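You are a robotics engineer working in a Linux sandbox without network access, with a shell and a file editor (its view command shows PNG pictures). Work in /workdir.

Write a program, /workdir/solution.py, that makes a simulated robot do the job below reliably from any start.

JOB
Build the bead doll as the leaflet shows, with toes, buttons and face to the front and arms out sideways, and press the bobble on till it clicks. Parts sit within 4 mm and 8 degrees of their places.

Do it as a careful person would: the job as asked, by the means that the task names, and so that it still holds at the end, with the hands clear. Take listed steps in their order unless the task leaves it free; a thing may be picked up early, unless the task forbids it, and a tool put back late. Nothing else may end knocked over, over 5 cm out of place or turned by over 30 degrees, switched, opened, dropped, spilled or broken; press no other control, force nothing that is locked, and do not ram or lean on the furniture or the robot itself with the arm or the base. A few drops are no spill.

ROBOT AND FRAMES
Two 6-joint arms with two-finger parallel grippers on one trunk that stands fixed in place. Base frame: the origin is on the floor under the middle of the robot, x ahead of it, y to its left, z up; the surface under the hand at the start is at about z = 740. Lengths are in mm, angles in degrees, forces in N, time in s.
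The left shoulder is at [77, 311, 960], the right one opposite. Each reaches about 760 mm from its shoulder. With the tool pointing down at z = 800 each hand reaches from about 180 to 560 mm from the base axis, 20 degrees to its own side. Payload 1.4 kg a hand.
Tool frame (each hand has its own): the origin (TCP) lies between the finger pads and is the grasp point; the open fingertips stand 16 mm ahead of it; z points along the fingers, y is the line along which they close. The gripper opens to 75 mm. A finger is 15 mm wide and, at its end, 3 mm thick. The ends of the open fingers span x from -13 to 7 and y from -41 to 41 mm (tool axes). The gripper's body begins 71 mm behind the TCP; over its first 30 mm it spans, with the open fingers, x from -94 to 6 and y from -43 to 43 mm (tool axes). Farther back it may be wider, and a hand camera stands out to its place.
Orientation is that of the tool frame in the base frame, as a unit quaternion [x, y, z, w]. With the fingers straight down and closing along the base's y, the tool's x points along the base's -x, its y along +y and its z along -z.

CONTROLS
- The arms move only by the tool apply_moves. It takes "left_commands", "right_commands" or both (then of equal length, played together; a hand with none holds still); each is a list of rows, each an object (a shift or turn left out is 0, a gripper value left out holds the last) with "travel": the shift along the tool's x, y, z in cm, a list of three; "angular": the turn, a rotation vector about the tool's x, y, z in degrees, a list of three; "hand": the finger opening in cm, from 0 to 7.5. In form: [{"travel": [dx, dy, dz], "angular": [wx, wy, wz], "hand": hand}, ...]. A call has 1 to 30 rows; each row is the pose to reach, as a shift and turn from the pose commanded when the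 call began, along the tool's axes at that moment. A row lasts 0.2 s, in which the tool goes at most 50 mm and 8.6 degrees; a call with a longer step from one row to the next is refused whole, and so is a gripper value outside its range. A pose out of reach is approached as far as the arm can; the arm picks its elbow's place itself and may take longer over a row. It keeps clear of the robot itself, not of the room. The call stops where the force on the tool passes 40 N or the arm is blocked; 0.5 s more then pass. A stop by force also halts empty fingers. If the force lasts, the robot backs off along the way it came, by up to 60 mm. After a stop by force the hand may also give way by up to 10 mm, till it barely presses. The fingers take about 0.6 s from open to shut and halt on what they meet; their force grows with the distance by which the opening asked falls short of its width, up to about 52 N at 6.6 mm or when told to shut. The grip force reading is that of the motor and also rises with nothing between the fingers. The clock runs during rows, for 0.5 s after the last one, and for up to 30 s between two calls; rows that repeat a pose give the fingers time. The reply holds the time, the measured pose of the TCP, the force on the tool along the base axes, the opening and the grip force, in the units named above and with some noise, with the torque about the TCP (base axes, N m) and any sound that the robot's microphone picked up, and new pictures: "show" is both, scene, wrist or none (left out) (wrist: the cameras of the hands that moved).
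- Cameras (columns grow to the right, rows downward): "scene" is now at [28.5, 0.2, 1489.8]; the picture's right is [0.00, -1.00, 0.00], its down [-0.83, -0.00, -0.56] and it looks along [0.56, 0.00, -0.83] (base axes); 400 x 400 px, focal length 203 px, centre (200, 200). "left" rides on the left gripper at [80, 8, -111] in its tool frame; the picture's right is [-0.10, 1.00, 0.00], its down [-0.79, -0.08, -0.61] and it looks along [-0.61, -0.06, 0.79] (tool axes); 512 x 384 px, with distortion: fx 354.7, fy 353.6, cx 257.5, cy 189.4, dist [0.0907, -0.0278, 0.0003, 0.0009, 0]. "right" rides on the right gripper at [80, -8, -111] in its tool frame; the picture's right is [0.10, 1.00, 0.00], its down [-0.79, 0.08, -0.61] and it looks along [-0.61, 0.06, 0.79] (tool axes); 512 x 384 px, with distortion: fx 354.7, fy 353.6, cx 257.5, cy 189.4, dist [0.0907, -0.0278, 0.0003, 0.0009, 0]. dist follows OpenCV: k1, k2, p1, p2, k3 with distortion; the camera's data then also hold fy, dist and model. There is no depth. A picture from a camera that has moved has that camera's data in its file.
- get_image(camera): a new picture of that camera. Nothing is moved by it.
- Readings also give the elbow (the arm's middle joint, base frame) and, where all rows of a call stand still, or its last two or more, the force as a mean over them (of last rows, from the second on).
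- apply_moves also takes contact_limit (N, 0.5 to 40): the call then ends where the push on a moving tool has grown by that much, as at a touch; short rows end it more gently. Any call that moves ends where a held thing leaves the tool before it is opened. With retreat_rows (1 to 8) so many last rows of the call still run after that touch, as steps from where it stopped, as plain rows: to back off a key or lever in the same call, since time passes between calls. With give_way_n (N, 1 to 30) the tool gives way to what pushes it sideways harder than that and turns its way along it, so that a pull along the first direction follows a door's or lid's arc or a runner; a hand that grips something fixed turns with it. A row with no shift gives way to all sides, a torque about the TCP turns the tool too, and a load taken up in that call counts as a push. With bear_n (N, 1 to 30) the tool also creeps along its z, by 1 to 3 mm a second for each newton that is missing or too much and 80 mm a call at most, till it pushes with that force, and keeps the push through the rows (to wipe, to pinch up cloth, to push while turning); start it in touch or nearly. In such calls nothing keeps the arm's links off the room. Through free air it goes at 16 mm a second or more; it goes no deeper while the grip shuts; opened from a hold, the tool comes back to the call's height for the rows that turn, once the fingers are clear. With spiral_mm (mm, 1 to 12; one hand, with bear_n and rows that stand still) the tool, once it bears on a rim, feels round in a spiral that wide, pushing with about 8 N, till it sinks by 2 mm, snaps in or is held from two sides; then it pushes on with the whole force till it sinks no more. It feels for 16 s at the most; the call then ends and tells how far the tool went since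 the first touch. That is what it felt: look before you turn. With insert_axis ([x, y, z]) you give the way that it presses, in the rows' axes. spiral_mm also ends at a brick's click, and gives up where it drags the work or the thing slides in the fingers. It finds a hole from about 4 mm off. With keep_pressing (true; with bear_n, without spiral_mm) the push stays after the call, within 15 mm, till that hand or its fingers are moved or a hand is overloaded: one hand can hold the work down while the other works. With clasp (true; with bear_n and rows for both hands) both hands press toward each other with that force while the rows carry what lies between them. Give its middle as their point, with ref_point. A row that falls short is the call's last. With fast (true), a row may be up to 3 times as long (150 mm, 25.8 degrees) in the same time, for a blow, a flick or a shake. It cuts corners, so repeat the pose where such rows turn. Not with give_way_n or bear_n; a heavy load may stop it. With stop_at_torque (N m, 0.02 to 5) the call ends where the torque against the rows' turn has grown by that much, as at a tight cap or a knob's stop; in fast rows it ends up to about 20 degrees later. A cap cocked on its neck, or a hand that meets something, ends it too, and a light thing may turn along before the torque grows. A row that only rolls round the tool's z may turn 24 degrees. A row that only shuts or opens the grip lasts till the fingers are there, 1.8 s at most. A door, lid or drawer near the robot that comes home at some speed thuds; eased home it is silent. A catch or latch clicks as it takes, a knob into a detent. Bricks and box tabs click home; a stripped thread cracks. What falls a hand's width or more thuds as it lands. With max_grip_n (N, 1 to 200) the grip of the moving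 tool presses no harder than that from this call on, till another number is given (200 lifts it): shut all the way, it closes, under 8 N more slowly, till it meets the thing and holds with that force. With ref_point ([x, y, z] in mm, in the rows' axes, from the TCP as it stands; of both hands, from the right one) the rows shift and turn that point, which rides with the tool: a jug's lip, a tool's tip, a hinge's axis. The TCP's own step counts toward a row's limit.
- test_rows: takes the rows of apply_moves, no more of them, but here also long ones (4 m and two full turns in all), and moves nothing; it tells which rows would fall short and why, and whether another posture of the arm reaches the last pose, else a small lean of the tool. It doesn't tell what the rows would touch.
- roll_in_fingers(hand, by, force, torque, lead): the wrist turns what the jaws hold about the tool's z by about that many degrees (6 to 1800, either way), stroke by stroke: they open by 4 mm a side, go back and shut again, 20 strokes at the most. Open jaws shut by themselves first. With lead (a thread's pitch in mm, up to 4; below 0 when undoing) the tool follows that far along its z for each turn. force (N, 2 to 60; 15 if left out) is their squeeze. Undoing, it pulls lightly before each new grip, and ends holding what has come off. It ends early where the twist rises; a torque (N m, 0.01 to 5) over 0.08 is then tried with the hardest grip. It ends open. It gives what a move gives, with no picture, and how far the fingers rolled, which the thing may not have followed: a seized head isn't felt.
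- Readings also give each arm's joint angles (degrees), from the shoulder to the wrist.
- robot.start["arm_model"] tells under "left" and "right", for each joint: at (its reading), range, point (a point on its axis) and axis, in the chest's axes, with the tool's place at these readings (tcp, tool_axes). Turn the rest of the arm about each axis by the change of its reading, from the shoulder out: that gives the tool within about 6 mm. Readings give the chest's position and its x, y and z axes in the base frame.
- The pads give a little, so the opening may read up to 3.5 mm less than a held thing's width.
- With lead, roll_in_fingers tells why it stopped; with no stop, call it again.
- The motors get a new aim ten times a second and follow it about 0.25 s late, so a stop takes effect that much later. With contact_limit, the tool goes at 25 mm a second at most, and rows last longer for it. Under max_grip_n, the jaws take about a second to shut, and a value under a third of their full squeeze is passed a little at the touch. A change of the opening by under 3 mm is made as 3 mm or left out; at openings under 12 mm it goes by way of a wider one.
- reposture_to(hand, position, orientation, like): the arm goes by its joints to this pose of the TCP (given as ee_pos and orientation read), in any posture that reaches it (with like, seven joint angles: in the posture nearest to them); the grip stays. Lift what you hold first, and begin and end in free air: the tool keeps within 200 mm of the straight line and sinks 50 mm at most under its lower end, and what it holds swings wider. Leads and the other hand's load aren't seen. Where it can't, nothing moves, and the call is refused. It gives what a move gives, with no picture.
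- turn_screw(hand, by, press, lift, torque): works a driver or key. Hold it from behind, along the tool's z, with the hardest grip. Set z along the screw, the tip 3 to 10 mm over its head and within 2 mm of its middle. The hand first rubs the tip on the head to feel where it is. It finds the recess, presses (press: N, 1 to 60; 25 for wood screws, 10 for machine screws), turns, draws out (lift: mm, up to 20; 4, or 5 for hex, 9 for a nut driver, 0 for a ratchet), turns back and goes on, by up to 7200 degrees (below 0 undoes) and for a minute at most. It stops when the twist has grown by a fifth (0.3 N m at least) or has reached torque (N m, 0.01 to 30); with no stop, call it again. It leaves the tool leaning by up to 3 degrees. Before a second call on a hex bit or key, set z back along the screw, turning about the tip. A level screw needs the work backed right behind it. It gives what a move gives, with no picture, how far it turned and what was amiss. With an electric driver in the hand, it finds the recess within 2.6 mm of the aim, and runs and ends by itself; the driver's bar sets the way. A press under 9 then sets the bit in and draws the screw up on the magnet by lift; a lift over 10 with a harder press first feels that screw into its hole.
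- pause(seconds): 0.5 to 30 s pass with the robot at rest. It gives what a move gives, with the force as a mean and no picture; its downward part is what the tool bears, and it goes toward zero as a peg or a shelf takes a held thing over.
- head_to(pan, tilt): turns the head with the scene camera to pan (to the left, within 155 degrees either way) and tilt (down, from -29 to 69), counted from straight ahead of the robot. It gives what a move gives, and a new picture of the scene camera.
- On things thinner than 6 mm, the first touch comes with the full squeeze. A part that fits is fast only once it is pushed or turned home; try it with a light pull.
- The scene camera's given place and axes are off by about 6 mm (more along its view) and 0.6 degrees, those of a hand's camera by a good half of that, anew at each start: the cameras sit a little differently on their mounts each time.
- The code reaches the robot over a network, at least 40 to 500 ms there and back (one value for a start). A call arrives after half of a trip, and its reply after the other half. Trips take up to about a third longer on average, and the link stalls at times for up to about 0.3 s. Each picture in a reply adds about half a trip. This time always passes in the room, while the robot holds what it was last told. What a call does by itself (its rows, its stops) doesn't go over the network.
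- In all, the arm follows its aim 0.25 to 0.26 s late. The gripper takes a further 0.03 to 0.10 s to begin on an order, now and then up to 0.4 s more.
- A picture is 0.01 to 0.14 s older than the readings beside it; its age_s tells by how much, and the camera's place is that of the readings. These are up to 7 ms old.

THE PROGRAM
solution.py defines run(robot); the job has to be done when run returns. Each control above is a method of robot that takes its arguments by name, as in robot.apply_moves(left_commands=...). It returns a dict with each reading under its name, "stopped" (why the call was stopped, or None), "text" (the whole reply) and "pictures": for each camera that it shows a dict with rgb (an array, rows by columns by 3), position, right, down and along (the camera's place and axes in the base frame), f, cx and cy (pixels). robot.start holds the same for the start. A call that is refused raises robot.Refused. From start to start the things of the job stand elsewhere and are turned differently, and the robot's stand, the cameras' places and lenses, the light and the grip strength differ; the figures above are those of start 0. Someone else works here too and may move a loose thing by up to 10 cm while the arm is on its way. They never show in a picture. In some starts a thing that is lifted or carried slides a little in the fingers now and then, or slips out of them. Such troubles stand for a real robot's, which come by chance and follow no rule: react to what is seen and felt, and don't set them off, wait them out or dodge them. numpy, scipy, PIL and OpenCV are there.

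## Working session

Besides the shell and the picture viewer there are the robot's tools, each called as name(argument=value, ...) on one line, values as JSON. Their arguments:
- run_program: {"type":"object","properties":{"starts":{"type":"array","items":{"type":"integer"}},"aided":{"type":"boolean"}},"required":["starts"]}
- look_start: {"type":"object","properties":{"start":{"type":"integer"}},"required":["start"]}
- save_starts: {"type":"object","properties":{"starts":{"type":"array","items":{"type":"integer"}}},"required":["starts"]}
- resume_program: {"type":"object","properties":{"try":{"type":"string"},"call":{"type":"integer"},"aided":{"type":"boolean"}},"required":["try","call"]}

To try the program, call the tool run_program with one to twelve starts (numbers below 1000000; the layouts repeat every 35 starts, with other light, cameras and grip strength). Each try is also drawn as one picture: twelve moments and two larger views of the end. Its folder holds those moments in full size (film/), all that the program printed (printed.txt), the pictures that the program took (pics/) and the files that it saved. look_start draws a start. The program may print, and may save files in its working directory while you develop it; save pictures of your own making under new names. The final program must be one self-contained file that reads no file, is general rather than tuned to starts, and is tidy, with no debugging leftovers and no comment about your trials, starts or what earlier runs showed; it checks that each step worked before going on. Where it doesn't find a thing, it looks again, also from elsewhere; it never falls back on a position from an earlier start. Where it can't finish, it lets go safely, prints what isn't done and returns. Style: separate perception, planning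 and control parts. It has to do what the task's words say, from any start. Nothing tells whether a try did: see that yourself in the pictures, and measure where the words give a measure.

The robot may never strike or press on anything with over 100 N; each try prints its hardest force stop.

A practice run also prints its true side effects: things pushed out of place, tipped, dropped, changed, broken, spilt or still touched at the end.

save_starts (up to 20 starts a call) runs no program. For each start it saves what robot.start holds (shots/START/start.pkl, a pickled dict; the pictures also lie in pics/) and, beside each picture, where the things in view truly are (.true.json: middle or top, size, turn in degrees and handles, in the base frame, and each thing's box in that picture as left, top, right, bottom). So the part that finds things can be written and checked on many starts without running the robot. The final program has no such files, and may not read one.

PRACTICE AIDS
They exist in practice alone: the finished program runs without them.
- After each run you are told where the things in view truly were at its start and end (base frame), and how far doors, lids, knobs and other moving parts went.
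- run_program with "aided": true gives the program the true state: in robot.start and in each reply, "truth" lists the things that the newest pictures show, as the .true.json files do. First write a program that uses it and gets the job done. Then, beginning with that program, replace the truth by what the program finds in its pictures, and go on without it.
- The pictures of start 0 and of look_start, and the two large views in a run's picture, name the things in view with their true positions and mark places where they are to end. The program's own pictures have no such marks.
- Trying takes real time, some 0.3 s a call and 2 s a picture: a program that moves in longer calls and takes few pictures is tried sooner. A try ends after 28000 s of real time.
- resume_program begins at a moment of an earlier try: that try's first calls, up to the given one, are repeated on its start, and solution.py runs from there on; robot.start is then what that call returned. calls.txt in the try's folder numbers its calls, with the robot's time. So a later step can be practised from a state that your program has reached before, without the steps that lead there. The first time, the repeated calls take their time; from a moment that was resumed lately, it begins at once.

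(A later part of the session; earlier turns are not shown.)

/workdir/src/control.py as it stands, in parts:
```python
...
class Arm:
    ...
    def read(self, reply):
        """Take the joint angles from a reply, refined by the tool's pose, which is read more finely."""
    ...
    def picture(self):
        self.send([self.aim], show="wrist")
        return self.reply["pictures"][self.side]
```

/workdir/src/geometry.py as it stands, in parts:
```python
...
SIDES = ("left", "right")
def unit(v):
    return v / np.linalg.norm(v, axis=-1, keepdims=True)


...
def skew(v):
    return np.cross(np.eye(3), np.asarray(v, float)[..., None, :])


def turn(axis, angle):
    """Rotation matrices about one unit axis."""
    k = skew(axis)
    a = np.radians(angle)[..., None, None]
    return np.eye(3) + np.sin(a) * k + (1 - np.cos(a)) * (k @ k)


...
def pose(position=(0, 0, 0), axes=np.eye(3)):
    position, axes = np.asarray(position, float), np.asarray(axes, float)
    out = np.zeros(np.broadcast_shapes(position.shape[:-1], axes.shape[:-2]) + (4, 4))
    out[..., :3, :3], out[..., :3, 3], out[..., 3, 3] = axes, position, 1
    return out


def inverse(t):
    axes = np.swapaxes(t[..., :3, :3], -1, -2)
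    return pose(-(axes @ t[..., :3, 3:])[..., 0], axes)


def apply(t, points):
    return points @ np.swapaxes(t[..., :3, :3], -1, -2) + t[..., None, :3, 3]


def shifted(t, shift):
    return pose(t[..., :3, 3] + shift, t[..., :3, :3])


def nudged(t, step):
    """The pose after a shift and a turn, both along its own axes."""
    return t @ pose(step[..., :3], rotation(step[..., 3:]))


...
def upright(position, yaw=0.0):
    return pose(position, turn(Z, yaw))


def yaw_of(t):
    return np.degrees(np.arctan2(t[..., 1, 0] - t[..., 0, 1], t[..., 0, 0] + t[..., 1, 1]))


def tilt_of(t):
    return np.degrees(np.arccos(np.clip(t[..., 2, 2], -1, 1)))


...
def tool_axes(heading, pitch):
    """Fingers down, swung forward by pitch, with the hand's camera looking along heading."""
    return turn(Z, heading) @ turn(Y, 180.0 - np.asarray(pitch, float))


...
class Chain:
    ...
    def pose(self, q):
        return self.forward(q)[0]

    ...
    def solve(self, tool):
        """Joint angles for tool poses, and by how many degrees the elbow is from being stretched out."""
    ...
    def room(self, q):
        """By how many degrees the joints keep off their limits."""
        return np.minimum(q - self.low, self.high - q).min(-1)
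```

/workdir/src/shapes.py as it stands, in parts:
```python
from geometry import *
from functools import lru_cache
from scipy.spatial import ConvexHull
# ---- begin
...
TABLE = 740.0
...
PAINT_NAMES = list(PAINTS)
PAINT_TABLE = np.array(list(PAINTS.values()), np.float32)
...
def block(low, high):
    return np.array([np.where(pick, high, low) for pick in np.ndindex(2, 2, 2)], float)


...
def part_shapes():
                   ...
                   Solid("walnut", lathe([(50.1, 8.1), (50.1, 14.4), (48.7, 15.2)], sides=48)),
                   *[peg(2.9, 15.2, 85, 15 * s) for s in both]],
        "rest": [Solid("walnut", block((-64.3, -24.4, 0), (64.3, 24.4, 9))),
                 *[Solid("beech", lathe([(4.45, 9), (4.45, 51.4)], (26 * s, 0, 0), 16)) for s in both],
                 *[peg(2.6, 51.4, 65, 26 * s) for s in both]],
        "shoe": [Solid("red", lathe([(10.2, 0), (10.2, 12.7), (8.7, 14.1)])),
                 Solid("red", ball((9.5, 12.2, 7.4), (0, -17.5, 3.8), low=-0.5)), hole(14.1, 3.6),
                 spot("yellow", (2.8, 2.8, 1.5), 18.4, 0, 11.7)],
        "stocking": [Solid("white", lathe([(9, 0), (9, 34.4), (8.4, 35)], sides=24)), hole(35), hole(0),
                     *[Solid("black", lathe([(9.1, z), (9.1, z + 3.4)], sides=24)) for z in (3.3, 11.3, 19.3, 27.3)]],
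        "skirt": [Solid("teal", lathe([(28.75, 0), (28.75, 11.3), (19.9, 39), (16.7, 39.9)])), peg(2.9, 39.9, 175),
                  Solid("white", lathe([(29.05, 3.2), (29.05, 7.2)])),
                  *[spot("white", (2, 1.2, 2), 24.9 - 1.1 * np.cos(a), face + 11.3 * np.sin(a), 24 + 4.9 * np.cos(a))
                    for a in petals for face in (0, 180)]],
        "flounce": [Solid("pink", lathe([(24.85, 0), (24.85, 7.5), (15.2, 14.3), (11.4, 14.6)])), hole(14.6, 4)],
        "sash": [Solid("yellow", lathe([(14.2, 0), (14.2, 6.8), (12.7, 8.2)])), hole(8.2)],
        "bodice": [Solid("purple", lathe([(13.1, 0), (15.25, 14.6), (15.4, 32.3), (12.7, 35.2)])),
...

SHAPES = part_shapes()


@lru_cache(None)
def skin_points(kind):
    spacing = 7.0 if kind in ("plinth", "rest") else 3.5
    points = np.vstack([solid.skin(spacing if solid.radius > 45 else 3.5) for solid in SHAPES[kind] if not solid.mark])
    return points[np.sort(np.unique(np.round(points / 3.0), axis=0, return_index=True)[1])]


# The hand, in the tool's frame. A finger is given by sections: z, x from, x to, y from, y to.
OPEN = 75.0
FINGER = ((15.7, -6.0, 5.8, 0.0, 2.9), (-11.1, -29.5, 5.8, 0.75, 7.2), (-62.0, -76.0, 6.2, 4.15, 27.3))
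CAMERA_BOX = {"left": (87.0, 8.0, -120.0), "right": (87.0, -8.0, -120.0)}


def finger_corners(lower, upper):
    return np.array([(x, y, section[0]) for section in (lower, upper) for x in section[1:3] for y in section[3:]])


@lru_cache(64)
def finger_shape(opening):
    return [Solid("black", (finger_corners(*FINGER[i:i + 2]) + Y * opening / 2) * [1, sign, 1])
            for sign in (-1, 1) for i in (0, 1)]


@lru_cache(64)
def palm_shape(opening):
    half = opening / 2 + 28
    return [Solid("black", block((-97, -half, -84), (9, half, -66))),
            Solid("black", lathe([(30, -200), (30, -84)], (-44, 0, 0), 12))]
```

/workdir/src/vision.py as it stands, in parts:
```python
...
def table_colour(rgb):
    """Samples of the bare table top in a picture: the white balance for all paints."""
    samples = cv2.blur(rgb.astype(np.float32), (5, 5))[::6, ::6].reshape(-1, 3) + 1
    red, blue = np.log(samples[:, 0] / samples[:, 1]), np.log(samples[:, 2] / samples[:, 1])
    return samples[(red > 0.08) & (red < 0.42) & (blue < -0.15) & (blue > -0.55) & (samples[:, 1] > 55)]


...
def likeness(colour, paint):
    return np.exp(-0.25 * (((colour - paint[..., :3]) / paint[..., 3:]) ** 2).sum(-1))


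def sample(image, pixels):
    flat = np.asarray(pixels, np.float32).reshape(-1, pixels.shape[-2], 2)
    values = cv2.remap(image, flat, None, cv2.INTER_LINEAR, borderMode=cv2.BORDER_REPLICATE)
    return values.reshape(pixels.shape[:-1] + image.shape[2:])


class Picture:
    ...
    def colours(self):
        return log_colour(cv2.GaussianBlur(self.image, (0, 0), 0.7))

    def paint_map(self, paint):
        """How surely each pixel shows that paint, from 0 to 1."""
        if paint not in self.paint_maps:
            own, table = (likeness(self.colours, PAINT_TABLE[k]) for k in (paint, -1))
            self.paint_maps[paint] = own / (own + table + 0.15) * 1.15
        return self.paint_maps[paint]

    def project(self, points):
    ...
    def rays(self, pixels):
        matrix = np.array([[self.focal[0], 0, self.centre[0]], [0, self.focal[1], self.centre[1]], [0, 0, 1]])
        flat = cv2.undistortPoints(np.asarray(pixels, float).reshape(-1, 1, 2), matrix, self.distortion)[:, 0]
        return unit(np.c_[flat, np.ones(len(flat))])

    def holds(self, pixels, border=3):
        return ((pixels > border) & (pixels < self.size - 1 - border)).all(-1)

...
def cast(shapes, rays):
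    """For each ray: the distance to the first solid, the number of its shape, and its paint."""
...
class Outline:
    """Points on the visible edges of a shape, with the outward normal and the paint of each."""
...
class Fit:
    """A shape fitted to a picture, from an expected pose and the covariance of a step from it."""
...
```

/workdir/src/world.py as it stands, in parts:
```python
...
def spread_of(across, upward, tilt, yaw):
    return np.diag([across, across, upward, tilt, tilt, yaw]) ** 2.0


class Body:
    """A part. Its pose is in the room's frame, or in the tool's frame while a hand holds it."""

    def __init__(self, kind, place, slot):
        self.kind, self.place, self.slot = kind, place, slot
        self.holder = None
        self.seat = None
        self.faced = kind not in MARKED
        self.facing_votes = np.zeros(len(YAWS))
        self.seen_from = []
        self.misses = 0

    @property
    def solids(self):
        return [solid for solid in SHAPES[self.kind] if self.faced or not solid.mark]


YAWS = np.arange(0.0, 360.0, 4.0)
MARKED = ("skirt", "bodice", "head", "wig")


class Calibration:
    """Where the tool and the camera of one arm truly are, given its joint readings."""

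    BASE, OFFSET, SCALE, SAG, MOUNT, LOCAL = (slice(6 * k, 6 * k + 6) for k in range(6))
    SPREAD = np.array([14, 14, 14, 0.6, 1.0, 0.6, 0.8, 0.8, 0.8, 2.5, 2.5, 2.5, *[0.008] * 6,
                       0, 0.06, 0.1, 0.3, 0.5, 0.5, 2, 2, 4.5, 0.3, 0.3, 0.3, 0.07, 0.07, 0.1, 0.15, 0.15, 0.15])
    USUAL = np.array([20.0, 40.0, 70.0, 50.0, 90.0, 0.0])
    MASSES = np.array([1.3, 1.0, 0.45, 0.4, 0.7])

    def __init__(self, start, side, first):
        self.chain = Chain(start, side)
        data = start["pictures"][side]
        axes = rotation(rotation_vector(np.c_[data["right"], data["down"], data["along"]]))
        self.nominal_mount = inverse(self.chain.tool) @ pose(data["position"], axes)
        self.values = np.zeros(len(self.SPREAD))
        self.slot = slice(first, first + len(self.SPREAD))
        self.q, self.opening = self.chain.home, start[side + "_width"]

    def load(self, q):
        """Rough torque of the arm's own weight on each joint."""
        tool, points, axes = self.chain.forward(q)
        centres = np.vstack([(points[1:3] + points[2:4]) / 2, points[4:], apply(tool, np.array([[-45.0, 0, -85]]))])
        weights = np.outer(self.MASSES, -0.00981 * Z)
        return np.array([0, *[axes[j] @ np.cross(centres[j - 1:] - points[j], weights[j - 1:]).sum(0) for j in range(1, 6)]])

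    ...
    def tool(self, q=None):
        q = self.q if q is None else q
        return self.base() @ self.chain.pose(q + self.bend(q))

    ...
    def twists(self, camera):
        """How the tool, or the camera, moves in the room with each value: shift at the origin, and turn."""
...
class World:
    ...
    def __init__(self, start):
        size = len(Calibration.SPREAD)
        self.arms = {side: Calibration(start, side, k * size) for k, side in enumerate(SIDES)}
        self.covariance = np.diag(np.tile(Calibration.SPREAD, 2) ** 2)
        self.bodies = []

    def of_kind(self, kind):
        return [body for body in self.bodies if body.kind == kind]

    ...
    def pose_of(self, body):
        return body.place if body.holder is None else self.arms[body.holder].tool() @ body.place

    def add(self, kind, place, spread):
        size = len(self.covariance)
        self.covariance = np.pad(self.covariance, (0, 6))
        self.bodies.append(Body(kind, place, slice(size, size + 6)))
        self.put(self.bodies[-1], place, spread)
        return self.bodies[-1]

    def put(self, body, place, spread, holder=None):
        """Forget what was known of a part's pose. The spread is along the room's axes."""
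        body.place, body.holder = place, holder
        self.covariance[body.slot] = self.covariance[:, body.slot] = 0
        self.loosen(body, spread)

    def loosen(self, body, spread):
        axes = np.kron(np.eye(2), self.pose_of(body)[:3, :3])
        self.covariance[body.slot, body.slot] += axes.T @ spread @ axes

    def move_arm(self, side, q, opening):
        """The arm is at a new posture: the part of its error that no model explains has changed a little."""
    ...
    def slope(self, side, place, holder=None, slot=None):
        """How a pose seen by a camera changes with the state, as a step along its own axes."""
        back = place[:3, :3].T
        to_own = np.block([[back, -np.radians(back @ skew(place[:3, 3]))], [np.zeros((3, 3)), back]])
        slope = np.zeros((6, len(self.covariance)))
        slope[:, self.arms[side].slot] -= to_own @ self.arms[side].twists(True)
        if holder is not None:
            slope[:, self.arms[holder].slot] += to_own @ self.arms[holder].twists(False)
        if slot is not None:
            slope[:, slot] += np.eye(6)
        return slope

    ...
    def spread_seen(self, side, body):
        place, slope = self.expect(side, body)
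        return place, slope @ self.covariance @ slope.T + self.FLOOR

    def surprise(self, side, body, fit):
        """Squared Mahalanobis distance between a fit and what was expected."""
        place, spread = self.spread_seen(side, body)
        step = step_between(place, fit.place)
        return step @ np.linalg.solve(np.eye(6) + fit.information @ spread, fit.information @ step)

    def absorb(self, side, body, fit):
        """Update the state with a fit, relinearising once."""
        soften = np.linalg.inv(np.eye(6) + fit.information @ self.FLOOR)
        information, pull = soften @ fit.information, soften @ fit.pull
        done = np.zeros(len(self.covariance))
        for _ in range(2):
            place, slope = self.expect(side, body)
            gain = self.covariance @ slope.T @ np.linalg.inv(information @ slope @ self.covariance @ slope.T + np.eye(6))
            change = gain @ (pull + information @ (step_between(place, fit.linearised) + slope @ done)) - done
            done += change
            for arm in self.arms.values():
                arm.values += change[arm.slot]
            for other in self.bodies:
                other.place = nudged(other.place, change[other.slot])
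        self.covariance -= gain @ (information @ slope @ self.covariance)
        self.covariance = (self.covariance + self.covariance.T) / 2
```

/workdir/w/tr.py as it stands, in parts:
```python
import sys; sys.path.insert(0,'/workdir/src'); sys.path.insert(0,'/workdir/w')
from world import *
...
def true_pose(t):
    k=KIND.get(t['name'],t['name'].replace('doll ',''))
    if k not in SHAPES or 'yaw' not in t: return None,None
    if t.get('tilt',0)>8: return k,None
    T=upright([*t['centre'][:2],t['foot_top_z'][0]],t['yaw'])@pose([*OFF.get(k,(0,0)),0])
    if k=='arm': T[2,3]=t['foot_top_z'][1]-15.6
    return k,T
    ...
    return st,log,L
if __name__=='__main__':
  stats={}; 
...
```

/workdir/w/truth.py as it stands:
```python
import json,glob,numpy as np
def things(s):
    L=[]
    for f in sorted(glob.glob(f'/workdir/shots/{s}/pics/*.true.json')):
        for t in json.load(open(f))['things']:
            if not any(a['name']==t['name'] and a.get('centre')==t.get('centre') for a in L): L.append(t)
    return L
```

```bash
cd /workdir; python - <<'E'
s=open('src/world.py').read()
s=s.replace('''    SPREAD = np.array([14, 14, 14, 0.6, 1.0, 0.6, 0.8, 0.8, 0.8, 2.5, 2.5, 2.5, *[0.008] * 6,''','''    SPREAD = np.array([6, 6, 6, 0.5, 0.8, 0.5, 0.6, 0.8, 0.8, 3.2, 2.4, 2.6, *[0.007] * 6,''')
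s=s.replace('''        self.values = np.zeros(len(self.SPREAD))
''','''        self.values = np.zeros(len(self.SPREAD))
        self.values[4] = -1.0
''')
s=s.replace('''    def load(self, q):''','''    @classmethod
    def covariance(cls):
        """An offset of the wrist's pitch turns the hand about the fingertips more than it shifts them."""
        factor = np.diag(cls.SPREAD)
        factor[0, 9] = 4.0 * cls.SPREAD[9]
        return factor @ factor.T

    def load(self, q):''')
s=s.replace("np.diag(np.tile(Calibration.SPREAD, 2) ** 2)","np.kron(np.eye(2), Calibration.covariance())")
a=s.index('class Body'); b=s.index('class Calibration')
s=s[:a]+'''class Body:
    """A part. Its pose is in the room's frame, or in the tool's frame while a hand holds it."""

    def __init__(self, kind, slot):
        self.kind, self.slot = kind, slot
        self.place = self.holder = None
        self.mounted = False
        self.forget()

    def forget(self):
        self.faced = self.kind not in MARKED
        self.votes = np.zeros(len(YAWS))
        self.seen_from, self.merit, self.misses = [], 0.0, 0

    @property
    def solids(self):
        return [solid for solid in SHAPES[self.kind] if self.faced or not solid.mark]

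    @property
    def confirmed(self):
        """Seen from places far enough apart to rule out a look-alike at another height."""
        return not self.misses and len(self.seen_from) > 1 and np.ptp(self.seen_from, axis=0).max() > 40


'''+s[b:]
s=s.replace("Body(kind, place, slice(size, size + 6))","Body(kind, slice(size, size + 6))")
s=s.replace('''    def loosen(self, body, spread):
        axes = np.kron(np.eye(2), self.pose_of(body)[:3, :3])
        self.covariance[body.slot, body.slot] += axes.T @ spread @ axes
''','''    def remove(self, body):
        self.bodies.remove(body)
        keep = np.delete(np.arange(len(self.covariance)), body.slot)
        self.covariance = self.covariance[np.ix_(keep, keep)]
        for number, other in enumerate(self.bodies[::-1]):
            other.slot = slice(len(keep) - 6 * number - 6, len(keep) - 6 * number)

    def loosen(self, body, spread, along=()):
        """A part may have moved about its origin, and others along with it."""
        slope = np.zeros((len(self.covariance), 6))
        for other in (body, *along):
            place = self.pose_of(other)
            slope[other.slot] = own_step(shifted(place, -self.pose_of(body)[:3, 3]))
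        self.covariance += slope @ spread @ slope.T

    def transfer(self, body, holder):
        """A hand takes a part, or lets it go, without moving it."""
        side, place = holder or body.holder, self.pose_of(body)
        change = np.eye(len(self.covariance))
        change[body.slot, self.arms[side].slot] = (-1 if holder else 1) * own_step(place) @ self.arms[side].twists(False)
        self.covariance = change @ self.covariance @ change.T
        body.place, body.holder = inverse(self.arms[side].tool()) @ place if holder else place, holder

    def constrain(self, misfit, bodies, tolerances):
        """Take in that a function of these parts' poses is zero, within the tolerances."""
        now, slope = misfit(*[body.place for body in bodies]), np.zeros((len(tolerances), len(self.covariance)))
        for body in bodies:
            for column, step in enumerate(np.eye(6) * 0.01, body.slot.start):
                places = [nudged(other.place, step) if other is body else other.place for other in bodies]
                slope[:, column] = (misfit(*places) - now) / 0.01
        gain = np.linalg.solve(slope @ self.covariance @ slope.T + np.diag(tolerances) ** 2, slope @ self.covariance).T
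        self.correct(-gain @ now)
        self.covariance -= gain @ (slope @ self.covariance)

    def correct(self, change):
        for arm in self.arms.values():
            arm.values += change[arm.slot]
        for body in self.bodies:
            body.place = nudged(body.place, change[body.slot])

    def spin(self, body, angle, doubt):
        """Turn a part's frame about its axis, to where its front has been found."""
        change = np.eye(len(self.covariance))
        change[body.slot, body.slot] = np.kron(np.eye(2), turn(Z, -angle))
        body.place, self.covariance = body.place @ upright((0, 0, 0), angle), change @ self.covariance @ change.T
        last = body.slot.stop - 1
        self.covariance[last] = self.covariance[:, last] = 0
        self.covariance[last, last] = doubt ** 2
''')
s=s.replace('''        back = place[:3, :3].T
        to_own = np.block([[back, -np.radians(back @ skew(place[:3, 3]))], [np.zeros((3, 3)), back]])
''','''        to_own = own_step(place)
''')
s=s.replace('''            for arm in self.arms.values():
                arm.values += change[arm.slot]
            for other in self.bodies:
                other.place = nudged(other.place, change[other.slot])
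''','''            self.correct(change)
''')
s=s.replace('''class Body:''','''def own_step(place):
    """The step of a pose along its own axes, for a shift of the room and a turn of it about the origin."""
    back = place[:3, :3].T
    return np.block([[back, -np.radians(back @ skew(place[:3, 3]))], [np.zeros((3, 3)), back]])


class Body:''')
open('src/world.py','w').write(s)

s=open('src/shapes.py').read()
s=s.replace('''SHAPES = part_shapes()
''','''SHAPES = part_shapes()

# How many there are of each kind, the paints of its bulk, and the turn after which it looks the same again
# (0: any). Kinds that are easily told apart come first.
Kind = namedtuple("Kind", "count paints period")
KINDS = {
    "skirt": Kind(1, ("teal",), 180), "hat": Kind(1, ("green", "yellow"), 0), "wig": Kind(1, ("auburn",), 360),
    "bodice": Kind(1, ("purple",), 360), "plinth": Kind(1, ("walnut",), 180), "flounce": Kind(1, ("pink",), 0),
    "sash": Kind(1, ("yellow",), 0), "shoe": Kind(2, ("red",), 360), "bobble": Kind(1, ("red",), 0),
    "ruff": Kind(1, ("white",), 0), "stocking": Kind(2, ("white", "black"), 0), "head": Kind(1, ("skin",), 360),
    "rest": Kind(1, ("walnut",), 180), "arm": Kind(2, ("purple", "skin"), 360),
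}
MARKED = ("skirt", "bodice", "head", "wig")
YAWS = np.arange(0.0, 360.0, 4.0)
POST = 51.4


@lru_cache(None)
def bulk(kind):
    return [solid for solid in SHAPES[kind] if PAINT_NAMES[solid.paint] in KINDS[kind].paints and not solid.mark]


@lru_cache(None)
def middle_of(kind):
    return np.average([solid.centre for solid in bulk(kind)], axis=0,
                      weights=[ConvexHull(solid.corners).volume for solid in bulk(kind)])


@lru_cache(None)
def attitudes(kind):
    """The poses in which a part rests on a table at the origin, the usual one first."""
    found = [pose(Z * POST * (kind == "arm"))]
    if kind in ("plinth", "rest"):
        return found
    planes = ConvexHull(np.vstack([solid.corners for solid in SHAPES[kind] if not solid.mark])).equations
    heights = -(planes[:, :3] @ middle_of(kind) + planes[:, 3])
    feet = middle_of(kind) + heights[:, None] * planes[:, :3]
    stable = (feet @ planes[:, :3].T + planes[:, 3]).max(1) < 0.1
    for plane in planes[stable][np.argsort(heights[stable])]:
        ups = np.array([place[2, :3] for place in found])
        if kind in ("shoe", "bodice", "arm", "wig"):
            apart = np.arccos(np.clip(ups @ -plane[:3], -1, 1))
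        else:
            apart = np.abs(np.arccos(ups[:, 2]) - np.arccos(np.clip(-plane[2], -1, 1)))
        if apart.min() > 0.75:
            axes = Rotation.align_vectors([Z], [-plane[:3]])[0].as_matrix()
            found.append(pose(-plane[3] * Z - axes @ middle_of(kind) * [1, 1, 0], axes))
    return found
''')
s=s.replace("from functools import lru_cache","from functools import lru_cache\nfrom collections import namedtuple")
open('src/shapes.py','w').write(s)
E
cat > src/scene.py <<'E'
from world import *
# ---- begin
# ======================================================================================
# Perception, part 3: finding the parts, following them, and telling which way they face
# ======================================================================================
def silhouette(picture, place, solids, corner, size):
    mask = np.zeros(size[::-1], np.uint8)
    for solid in solids:
        seen = apply(place, solid.corners)
        seen = seen[seen[:, 2] > 8]
        if len(seen) > 2:
            pixels = np.clip(picture.project(seen) - corner, -2000, 2000)
            cv2.fillConvexPoly(mask, cv2.convexHull(np.int32(pixels * 8)), 1, shift=3)
    return mask


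class Sighting:
    """One picture of a hand's camera, set against what is known of the room."""

    def __init__(self, world, side, picture):
        self.world, self.side, self.picture = world, side, picture
        self.fits, self.kind_maps = {}, {}

    @property
    def camera(self):
        return self.world.arms[self.side].camera()

    def hands(self):
        view = inverse(self.camera)
        return [(view @ arm.tool(), finger_shape(round(arm.opening, 1)) + palm_shape(round(arm.opening)))
                for arm in self.world.arms.values()]

    def others(self, body):
        view = inverse(self.camera)
        return self.hands() + [(view @ self.world.pose_of(other), other.solids) for other in self.world.bodies
                               if other is not body and not other.misses and other.seen_from]

    @cached_property
    def open_view(self):
        """The pixels that no hand hides."""
        hidden = sum(silhouette(self.picture, place, solids, 0, self.picture.size) for place, solids in self.hands())
        return cv2.dilate(hidden, np.ones((5, 5), np.uint8)) == 0

    def kind_map(self, kind):
        if kind not in self.kind_maps:
            maps = [self.picture.paint_map(PAINT_NAMES.index(name)) for name in KINDS[kind].paints if name != "black"]
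            gap = 7 if kind in ("stocking", "plinth", "rest") else 3
            self.kind_maps[kind] = cv2.morphologyEx(np.max(maps, 0), cv2.MORPH_CLOSE, np.ones((gap, gap)))
        return self.kind_maps[kind]

    def filled(self, body, place):
        """The share of a part that is in plain view, and the shares of that which show its paints and bare table."""
        mask = silhouette(self.picture, place, bulk(body.kind), -100, self.picture.size + 200)
        pixels = np.argwhere(mask[100:-100, 100:-100])[:, ::-1]
        if len(pixels) < 30:
            return 0.0, 0.0, 0.0
        share, pixels = len(pixels) / mask.sum(), pixels[::len(pixels) // 150 + 1]
        free = cast([(place, body.solids), *self.others(body)], self.picture.rays(pixels))[1] <= 0
        if free.sum() < 8:
            return 0.0, 0.0, 0.0
        columns, rows = pixels[free].T
        bare = likeness(self.picture.colours[rows, columns], PAINT_TABLE[-1]) > 0.3
        return share * free.mean(), self.kind_map(body.kind)[rows, columns].mean(), bare.mean()

    def follow_fingers(self):
        opening = self.world.arms[self.side].opening
        place, spread = self.world.spread_seen(self.side, None)
        fit = Fit(self.picture, place, spread, finger_shape(round(opening, 1)), [(place, palm_shape(round(opening)))])
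        if fit.quality > 0.5 and self.world.surprise(self.side, None, fit) < 25:
            self.world.absorb(self.side, None, fit)

    def follow(self, body):
        place, spread = self.world.spread_seen(self.side, body)
        middle = apply(place, middle_of(body.kind)[None])[0]
        if middle[2] < 30 or not self.picture.holds(self.picture.project(middle), -120):
            return
        fit = Fit(self.picture, place, spread, body.solids, self.others(body))
        if (fit.count >= 14 and fit.quality > 0.35 and self.filled(body, fit.place)[1] > 0.4
                and self.world.surprise(self.side, body, fit) < 30):
            self.accept(body, fit)
        else:
            share, painted, bare = self.filled(body, place)
            if share > 0.6 and (bare > 0.3 or painted < 0.25 or (middle[2] < 260 and share > 0.9)):
                body.misses += 1

    def accept(self, body, fit):
        self.world.absorb(self.side, body, fit)
        self.fits[body] = fit
        body.misses = 0
        body.merit += fit.quality
        body.seen_from.append(self.camera[:3, 3])
        if not body.faced:
            self.face(body, fit.place)

    def face(self, body, place):
        """Gather votes on where a part's front is, and turn its frame there once they agree."""
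        places = place @ upright((0, 0, 0), YAWS)
        body.votes += self.outline_votes(body, places) if body.kind == "wig" else self.mark_votes(body, places)
        votes = np.where(YAWS % 180 == 0, body.votes, -np.inf) if body.kind == "bodice" else body.votes
        best, period = votes.argmax(), KINDS[body.kind].period
        rivals = np.abs((YAWS - YAWS[best] + period / 2) % period - period / 2) > 22
        if votes[best] > votes[rivals].max() + 2 and (votes[best] > 2 or body.kind in ("bodice", "wig")):
            self.world.spin(body, YAWS[best], 2.0 if body.kind == "bodice" else 5.0)
            body.faced = True

    def mark_votes(self, body, places):
        """For each pose: how well the marks that would be in view stand out from what surrounds them."""
        marks = [solid for solid in SHAPES[body.kind] if solid.mark]
        centres = np.array([solid.centre for solid in marks])
        seen, normals = apply(places, centres), unit(centres * [1, 1, 0]) @ np.swapaxes(places[:, :3, :3], 1, 2)
        pixels, distance = self.picture.project(seen), np.linalg.norm(seen, axis=-1)
        facing = np.clip(-(normals * unit(seen)).sum(-1) * 2.5 - 0.6, 0, 1) * self.picture.holds(pixels, 8)
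        clear = cast(self.others(body), unit(seen).reshape(-1, 3))[0].reshape(distance.shape) > distance
        size = 2.0 * self.picture.focal[0] / distance.mean()
        inner, outer = (cv2.GaussianBlur(self.picture.colours, (0, 0), size * k) for k in (0.35, 1.6))
        towards = PAINT_TABLE[[solid.paint for solid in marks], :3] - PAINT_TABLE[bulk(body.kind)[0].paint, :3]
        stress = np.array([3.0, 2.0, 0.6])
        contrast = (sample(inner - outer, pixels) * stress ** 2 * towards).sum(-1) / ((stress * towards) ** 2).sum(-1)
        return (facing * clear * np.clip(contrast * 9 - 0.7, -0.7, 1)).sum(1) * min(1.0, size / 3)

    def outline_votes(self, body, places):
        """For each pose: how well the silhouette covers the part's paint."""
        middle = apply(places[0], middle_of(body.kind)[None])[0]
        half = int(40 * self.picture.focal[0] / middle[2])
        corner = np.int32(self.picture.project(middle)) - half
        gain = self.window(self.open_view * (self.kind_map(body.kind) - 0.5), corner, 2 * half)
        scores = [(silhouette(self.picture, place, bulk(body.kind), corner, (2 * half,) * 2) * gain).sum() for place in places]
        return np.array(scores) / half / 0.25

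    @staticmethod
    def window(image, corner, size):
        return cv2.warpAffine(image.astype(np.float32), np.c_[np.eye(2), -corner], (size, size))

    def blobs(self, kind):
        """Patches of a kind's main paint that no known part accounts for: middle, and the table's point behind."""
        paint = self.picture.paint_map(PAINT_NAMES.index(KINDS[kind].paints[0]))
        mask = (paint > 0.5) & (self.kind_map(kind) > 0.5) & self.open_view & ~self.explained()
        if kind == "stocking":
            mask = (self.kind_map(kind) > 0.5) & self.open_view & ~self.explained()
        mask = cv2.morphologyEx(mask.astype(np.uint8), cv2.MORPH_OPEN, np.ones((3, 3)))
        _, _, stats, centres = cv2.connectedComponentsWithStats(mask)
        main = np.vstack([solid.corners for solid in bulk(kind) if solid.paint == bulk(kind)[0].paint])
        sizes = np.sort(np.ptp(main, axis=0))
        for area, centre in zip(stats[1:, cv2.CC_STAT_AREA], centres[1:]):
            ray = self.camera[:3, :3] @ self.picture.rays(centre)[0]
            distance = (TABLE + 20 - self.camera[2, 3]) / min(ray[2], -1e-3)
            x, y, _ = self.camera[:3, 3] + distance * ray
            area *= (distance / self.picture.focal[0]) ** 2
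            if distance < 640 and 120 < x < 800 and -420 < y < 560 and 0.2 * sizes[0] * sizes[1] < area < 2.6 * sizes[1] * sizes[2]:
                yield centre, distance

    def explained(self):
        view, mask = inverse(self.camera), np.zeros(self.picture.size[::-1], np.uint8)
        for body in self.fits:
            mask |= silhouette(self.picture, view @ self.world.pose_of(body), bulk(body.kind), 0, self.picture.size)
        return cv2.dilate(mask, np.ones((3, 3), np.uint8)) > 0

    def guesses(self, kind, centre, distance, fallen):
        """Poses of a kind that cover a patch of paint, as (overlap, pose), the best of each attitude."""
        camera, view = self.camera, inverse(self.camera)
        reach = max(np.linalg.norm(solid.corners - middle_of(kind), axis=1).max() for solid in bulk(kind))
        depth = distance * self.picture.rays(centre)[0, 2]
        half = int(1.3 * reach * self.picture.focal[0] / depth) + 4
        slack = half // 2
        corner = np.int32(centre) - half
        free = self.window(self.open_view & ~self.explained(), corner - slack, 2 * (half + slack))
        paint = self.window(self.kind_map(kind), corner - slack, 2 * (half + slack)) * free

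        def laid(attitude, yaw, pixel, point):
            place, ray = upright(TABLE * Z, yaw) @ attitude, camera[:3, :3] @ self.picture.rays(pixel)[0]
            anchor = apply(place, point[None])[0]
            return shifted(place, camera[:3, 3] + ray * (anchor[2] - camera[2, 3]) / min(ray[2], -0.05) - anchor)

        point = bulk(kind)[0].centre if kind == "arm" else middle_of(kind)
        for number, attitude in enumerate(attitudes(kind)[:None if fallen or kind == "arm" else 1]):
            shaped = number or kind in ("wig", "bodice", "plinth", "shoe", "rest", "arm")
            best = (0, None)
            for yaw in np.arange(0, 360 if number else KINDS[kind].period, 15.0) if shaped else [0.0]:
                mask = np.float32(silhouette(self.picture, view @ laid(attitude, yaw, centre, point), bulk(kind), corner, (2 * half,) * 2))
                _, score, _, (column, row) = cv2.minMaxLoc(cv2.matchTemplate(paint - 0.45 * free, mask, cv2.TM_CCORR))
                if score > best[0]:
                    best = (score, yaw, mask, column, row)
            if best[0]:
                _, yaw, mask, column, row = best
                mask = np.pad(mask, ((row, 2 * slack - row), (column, 2 * slack - column)))
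                near = cv2.dilate(mask, np.ones((half // 2 | 1,) * 2))
                overlap = (mask * paint).sum() / ((mask * free).sum() + ((near - mask) * paint).sum())
                if (mask * free).sum() > 0.6 * mask.sum():
                    yield overlap, number, laid(attitude, yaw, centre + [column - slack, row - slack], point)

    def discover(self, kinds, fallen):
        """Look for parts of these kinds among the patches of paint that are not accounted for."""
        found, view = [], inverse(self.camera)
        for kind in kinds:
            for centre, distance in self.blobs(kind):
                guesses = sorted(self.guesses(kind, centre, distance, fallen), key=lambda guess: -guess[0])
                for overlap, number, place in guesses[:3]:
                    if overlap < 0.42:
                        continue
                    axes = np.kron(np.eye(2), place[:3, :3])
                    loose = spread_of(4, 5, 3, 8) if not number else spread_of(4, 7, 12, 10)
                    solids = [solid for solid in SHAPES[kind] if not solid.mark]
                    fit = Fit(self.picture, view @ place, axes.T @ loose @ axes, solids, self.others(None))
                    if fit.count >= 20 and fit.quality > 0.45:
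                        found.append((overlap * fit.quality * (0.85 if number else 1), kind, number, place, fit, centre))
        for merit, kind, number, place, fit, centre in sorted(found, key=lambda entry: -entry[0]):
            column, row = np.int32(self.picture.project(apply(fit.place, middle_of(kind)[None])[0]).clip(0, self.picture.size - 1))
            if merit > 0.3 and not self.explained()[row, column]:
                self.adopt(kind, number, place, fit)

    def adopt(self, kind, number, place, fit):
        """A find is a known part that was not followed, one that has been moved, or a new one."""
        unseen = [body for body in self.world.of_kind(kind) if body not in self.fits and not body.holder]
        for body in unseen:
            if self.world.surprise(self.side, body, fit) < 30:
                return self.accept(body, fit)
        if number:
            spread = spread_of(30, 6, 14, 20)
        else:
            spread = spread_of(30, 0.8, 2.5, 20) if kind == "arm" else spread_of(30, 0.15, 0.15, 20)
        lost = [body for body in unseen if body.misses and not body.mounted]
        if lost:
            body = min(lost, key=lambda body: np.linalg.norm(body.place[:3, 3] - place[:3, 3]))
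            self.world.put(body, place, spread)
            body.forget()
        else:
            body = self.world.add(kind, place, spread)
        self.accept(body, fit)

    def take_in(self, fallen=False):
        """Follow the known parts, look for the missing ones, and return the fits."""
        self.follow_fingers()
        order = list(KINDS)
        for body in sorted(self.world.bodies, key=lambda body: (not body.confirmed, order.index(body.kind))):
            self.follow(body)
        self.discover([kind for kind in KINDS if sum(body.confirmed or body in self.fits for body in self.world.of_kind(kind)) < KINDS[kind].count
                       or any(not body.confirmed for body in self.world.of_kind(kind))], fallen)
        return self.fits
E
cat > w/ds.py <<'E'
import sys; sys.path.insert(0,'/workdir/w')
from tr import *
from scene import *
def report(W,L):
    out=[]; used=set()
    P=[(true_pose(t),t) for t in L if true_pose(t)[0]]
    # gauge
    pairs=[(W.of_kind(k)[0].place[:2,3],T[:2,3]) for (k,T),t in P if T is not None and KINDS[k].count==1 and len(W.of_kind(k))==1]
    a,b=map(np.array,zip(*pairs)); ok=np.linalg.norm(a-b-np.median(a-b,0),axis=1)<15; a,b=a[ok],b[ok]
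    a0,b0=a-a.mean(0),b-b.mean(0); ang=np.degrees(np.arctan2((a0[:,0]*b0[:,1]-a0[:,1]*b0[:,0]).sum(),(a0*b0).sum()))
    G=upright([*b.mean(0),0],ang)@pose([*-a.mean(0),0])
    for (k,T),t in P:
        c=[b for b in W.of_kind(k) if np.linalg.norm(apply(G@b.place,middle_of(k)[None])[0,:2]-t['centre'][:2])<22]
        if not c: out.append(f'MISSING {k}'); continue
        b=c[0]; used.add(b); per=KINDS[k].period; B=G@b.place
        if T is None: out.append(f'{k}:lying tilt {tilt_of(B):.0f}/{t["tilt"]} n{len(b.seen_from)}'); continue
        e=np.linalg.norm(B[:3,3]-T[:3,3]); y=((yaw_of(B)-yaw_of(T)+per/2)%per-per/2) if per else 0
        if e>2 or abs(y)>3 or not b.confirmed or not b.faced or tilt_of(B)>3: out.append(f'{k}:e{e:.1f} y{y:.0f} t{tilt_of(B):.0f} n{len(b.seen_from)}{"" if b.confirmed else " UNCONF"}{"" if b.faced else " unfaced"}')
    out+=[f'extra {b.kind} {b.place[:3,3].round()} n{len(b.seen_from)} m{b.misses}{" CONFIRMED" if b.confirmed else ""}' for b in W.bodies if b not in used]
    return out
if __name__=='__main__':
  for run in sys.argv[1:]:
    st,log,L=load(run); W=World(st); t0=time.time()
    white={s:np.median(np.vstack([table_colour(l[3]['rgb']) for l in log if l[0]==s][:10]),0) for s in SIDES}
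    for s,q,w,p,_ in log:
        for o in SIDES:
            if o!=s: W.move_arm(o,W.arms[o].chain.solve(pose([230,470*(1 if o=='left' else -1),1030],tool_axes(20*(1 if o=='left' else -1),10)))[0],75)
        W.move_arm(s,q,w); Sighting(W,s,Picture(p,white[s])).take_in()
    print(run,f't{time.time()-t0:.0f}',report(W,L))
E
python - <<'E'
import sys; sys.path.insert(0,'src')
from shapes import *
for k in KINDS: print(k,[(round(float(tilt_of(a))),round(a[2,3],1),a[2,:2].round(1).tolist()) for a in attitudes(k)])
E
python w/ds.py 012_start1 012_start2 012_start9 012_start33
```

```text
skirt [(0, np.float64(0.0), [0.0, 0.0]), (99, np.float64(30.0), [-0.8, 0.6]), (180, np.float64(175.0), [0.0, 0.0])]
hat [(0, np.float64(0.0), [0.0, 0.0]), (180, np.float64(15.6), [0.0, 0.0])]
wig [(0, np.float64(0.0), [0.0, 0.0]), (179, np.float64(33.5), [0.0, -0.0]), (112, np.float64(27.6), [0.1, -0.9]), (62, np.float64(11.1), [0.0, 0.9]), (115, np.float64(28.5), [0.6, 0.7]), (115, np.float64(28.5), [-0.6, 0.7])]
bodice [(0, np.float64(0.0), [0.0, 0.0]), (90, np.float64(15.1), [-0.3, 1.0]), (90, np.float64(15.1), [-0.3, -1.0]), (180, np.float64(35.4), [0.0, 0.0]), (97, np.float64(33.1), [-1.0, 0.0]), (97, np.float64(33.1), [1.0, 0.0])]
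plinth [(0, np.float64(0.0), [0.0, 0.0])]
flounce [(0, np.float64(0.0), [0.0, 0.0]), (180, np.float64(14.8), [0.0, 0.0]), (90, np.float64(24.7), [0.5, -0.9])]
sash [(0, np.float64(0.0), [0.0, 0.0]), (180, np.float64(8.4), [0.0, 0.0]), (90, np.float64(14.1), [-0.5, 0.9])]
shoe [(0, np.float64(0.0), [0.0, 0.0]), (178, np.float64(14.3), [-0.0, 0.0]), (90, np.float64(10.2), [1.0, 0.0]), (90, np.float64(10.2), [-1.0, 0.0]), (90, np.float64(10.2), [-0.1, -1.0])]
bobble [(0, np.float64(0.0), [0.0, 0.0]), (180, np.float64(18.2), [0.0, 0.0]), (132, np.float64(15.3), [0.7, -0.1]), (83, np.float64(8.6), [1.0, 0.3])]
ruff [(0, np.float64(0.0), [0.0, 0.0]), (180, np.float64(7.0), [0.0, 0.0])]
stocking [(0, np.float64(0.0), [0.0, 0.0]), (90, np.float64(9.0), [-0.4, -0.9]), (180, np.float64(35.2), [0.0, 0.0])]
head [(0, np.float64(0.0), [0.0, 0.0]), (180, np.float64(31.8), [0.0, 0.0]), (123, np.float64(27.6), [0.5, 0.6]), (76, np.float64(15.1), [0.5, -0.9])]
rest [(0, np.float64(0.0), [0.0, 0.0])]
arm [(0, np.float64(51.4), [0.0, 0.0]), (96, np.float64(10.3), [-0.4, -0.9]), (96, np.float64(10.3), [-0.4, 0.9]), (62, np.float64(6.1), [0.7, 0.5]), (62, np.float64(6.1), [0.7, -0.5])]
012_start1 t10 ['plinth:e0.6 y-84 t0 n11', 'skirt:e1.2 y-24 t0 n7 unfaced', 'flounce:e5.4 y0 t0 n2', 'MISSING arm', 'head:e1.1 y75 t0 n8 unfaced']
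012_start2 t13 ['plinth:e0.3 y56 t0 n8', 'skirt:e0.8 y-80 t0 n7 unfaced', 'sash:e2.1 y0 t0 n5', 'bodice:e2.0 y180 t0 n5 unfaced', 'arm:e3.5 y-1 t1 n1 UNCONF', 'head:e0.8 y-23 t0 n5 unfaced', 'hat:e2.5 y0 t0 n6', 'MISSING bobble', 'rest:e2.4 y0 t0 n7', 'extra bobble [562. 377. 740.] n1 m6']
012_start9 t10 ['plinth:e2.0 y64 t0 n9', 'shoe:e3.2 y1 t0 n1 UNCONF', 'stocking:e7.1 y0 t0 n4', 'shoe:e3.7 y-0 t0 n5', 'stocking:e4.9 y0 t0 n4', 'skirt:e4.4 y3 t0 n8', 'flounce:e6.1 y0 t0 n4', 'sash:e6.8 y0 t0 n7', 'bodice:e7.9 y-0 t0 n4 unfaced', 'arm:lying tilt 99/95 n4', 'MISSING arm', 'ruff:e4.8 y0 t0 n7', 'head:e3.1 y-74 t0 n4 unfaced', 'wig:e6.3 y1 t0 n7', 'hat:e8.8 y0 t0 n3', 'MISSING bobble', 'rest:e6.1 y-3 t0 n5', 'extra arm [626.  91. 751.] n1 m1', 'extra bobble [254.  46. 740.] n2 m0 CONFIRMED']
012_start33 t10 ['plinth:e0.4 y74 t0 n6', 'bodice:e0.2 y-180 t0 n8 unfaced', 'MISSING arm', 'arm:e1.0 y-0 t1 n1 UNCONF', 'head:e0.3 y-56 t0 n7 unfaced']
```

```bash
cd /workdir; python - <<'E'
s=open('src/shapes.py').read()
s=s.replace('MARKED = ("skirt", "bodice", "head", "wig")','MARKED = ("plinth", "skirt", "bodice", "head", "wig")')
s=s.replace('''    if kind in ("plinth", "rest"):
        return found''','''    if kind in ("plinth", "rest"):
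        return found''').replace("        if apart.min() > 0.75:","        if apart.min() > 0.75 and -plane[3] < 50:")
open('src/shapes.py','w').write(s)
s=open('src/world.py').read()
s=s.replace('''        return [solid for solid in SHAPES[self.kind] if self.faced or not solid.mark]''','''        if self.faced:
            return SHAPES[self.kind]
        return bulk(self.kind) if self.kind == "plinth" else [solid for solid in SHAPES[self.kind] if not solid.mark]''')
open('src/world.py','w').write(s)
s=open('src/scene.py').read()
s=s.replace('''        centres = np.array([solid.centre for solid in marks])
''','''        centres = np.array([solid.centre for solid in marks] or [(x, 0, z) for x in (-15, 15) for z in (19, 25, 31, 37)])
        paints = [solid.paint for solid in marks] or PAINT_NAMES.index("beech")
''').replace('''np.clip(-(normals * unit(seen)).sum(-1) * 2.5 - 0.6, 0, 1) * self.picture.holds(pixels, 8)''','''np.clip(-(normals * unit(seen)).sum(-1) * 2.5 - 0.4, 0, 1) if marks else 1''').replace('''.reshape(distance.shape) > distance
''','''.reshape(distance.shape) > distance
        clear &= self.picture.holds(pixels, 8)
''').replace("PAINT_TABLE[[solid.paint for solid in marks], :3]","PAINT_TABLE[paints, :3]")
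s=s.replace('''("wig", "bodice", "plinth", "shoe", "rest", "arm")''','''SHAPED''')
s=s.replace("solids = [solid for solid in SHAPES[kind] if not solid.mark]\n                    fit","solids = Body(kind, None).solids\n                    fit")
s=s.replace('''        if number:
            spread = spread_of(30, 6, 14, 20)
        else:
            spread = spread_of(30, 0.8, 2.5, 20) if kind == "arm" else spread_of(30, 0.15, 0.15, 20)
''','''        if number:
            spread = spread_of(30, 6, 14, 20)
        else:
            spread = spread_of(30, *((0.8, 2.5) if kind == "arm" else (0.15, 0.15)), 20 * (kind in SHAPED))
''')
open('src/scene.py','w').write(s)
s=open('src/shapes.py').read()
s=s.replace('YAWS = np','SHAPED = ("wig", "bodice", "shoe", "rest", "arm")\nYAWS = np').replace('if kind in ("shoe", "bodice", "arm", "wig"):','if kind in SHAPED:')
open('src/shapes.py','w').write(s)
s=open('w/ds.py').read()
s=s.replace("if __name__",'''def overlay(S,scale=1):
    im=cv2.resize(S.picture.rgb,None,fx=scale,fy=scale,interpolation=cv2.INTER_CUBIC); W=S.world; view=inverse(S.camera); txt=[]
    for b in W.bodies:
        pl=view@W.pose_of(b); o=Outline(S.picture,pl,b.solids,S.others(b)); col=(0,255,0) if b in S.fits else (255,0,0) if b.misses else (0,200,255)
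        for u,v in (o.pixels[::1 if scale>1 else 2]+.5)*scale-.5: im[int(round(v)),int(round(u))]=col
        if len(o): txt.append((o.pixels.mean(0),b.kind[:4]+(f'{S.fits[b].quality:.2f}'[1:] if b in S.fits else '')+('' if b.faced else '?'),col))
    im=np.ascontiguousarray(im[::-1,::-1])
    for (u,v),t,col in txt: cv2.putText(im,t,(int((511-u)*scale)+12,int((383-v)*scale)-10),0,.4,col)
    return im
def sheet(ims,n=3,f='/workdir/w/a.png'):
    ims=list(ims)
    while len(ims)%n: ims.append(ims[0]*0)
    cv2.imwrite(f,np.vstack([np.hstack(ims[i:i+n]) for i in range(0,len(ims),n)])[...,::-1])
if __name__''').replace("Sighting(W,s,Picture(p,white[s])).take_in()","S=Sighting(W,s,Picture(p,white[s])); S.take_in()\n        if len(sys.argv)==2: ims.append(overlay(S))").replace("t0=time.time()\n","t0=time.time(); ims=[]\n")+"    if ims: sheet(ims,4)\n"
open('w/ds.py','w').write(s)
E
python w/ds.py 012_start9
```

```text
012_start9 t10 ['MISSING shoe', 'stocking:e2.7 y0 t0 n5', 'stocking:e2.8 y0 t0 n4', 'skirt:e2.0 y-1 t0 n9', 'flounce:e2.6 y0 t0 n6', 'sash:e3.9 y0 t0 n6', 'bodice:e3.7 y0 t0 n5 unfaced', 'arm:lying tilt 94/95 n5', 'arm:e4.1 y-19 t1 n1 UNCONF', 'ruff:e2.6 y0 t0 n8', 'head:e1.4 y-72 t0 n5 unfaced', 'wig:e3.4 y1 t0 n7', 'hat:e4.2 y0 t0 n4', 'MISSING bobble', 'rest:e2.6 y-1 t0 n10', 'extra shoe [ 513. -268.  740.] n2 m2', 'extra bobble [240.  44. 740.] n3 m0 CONFIRMED']
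```

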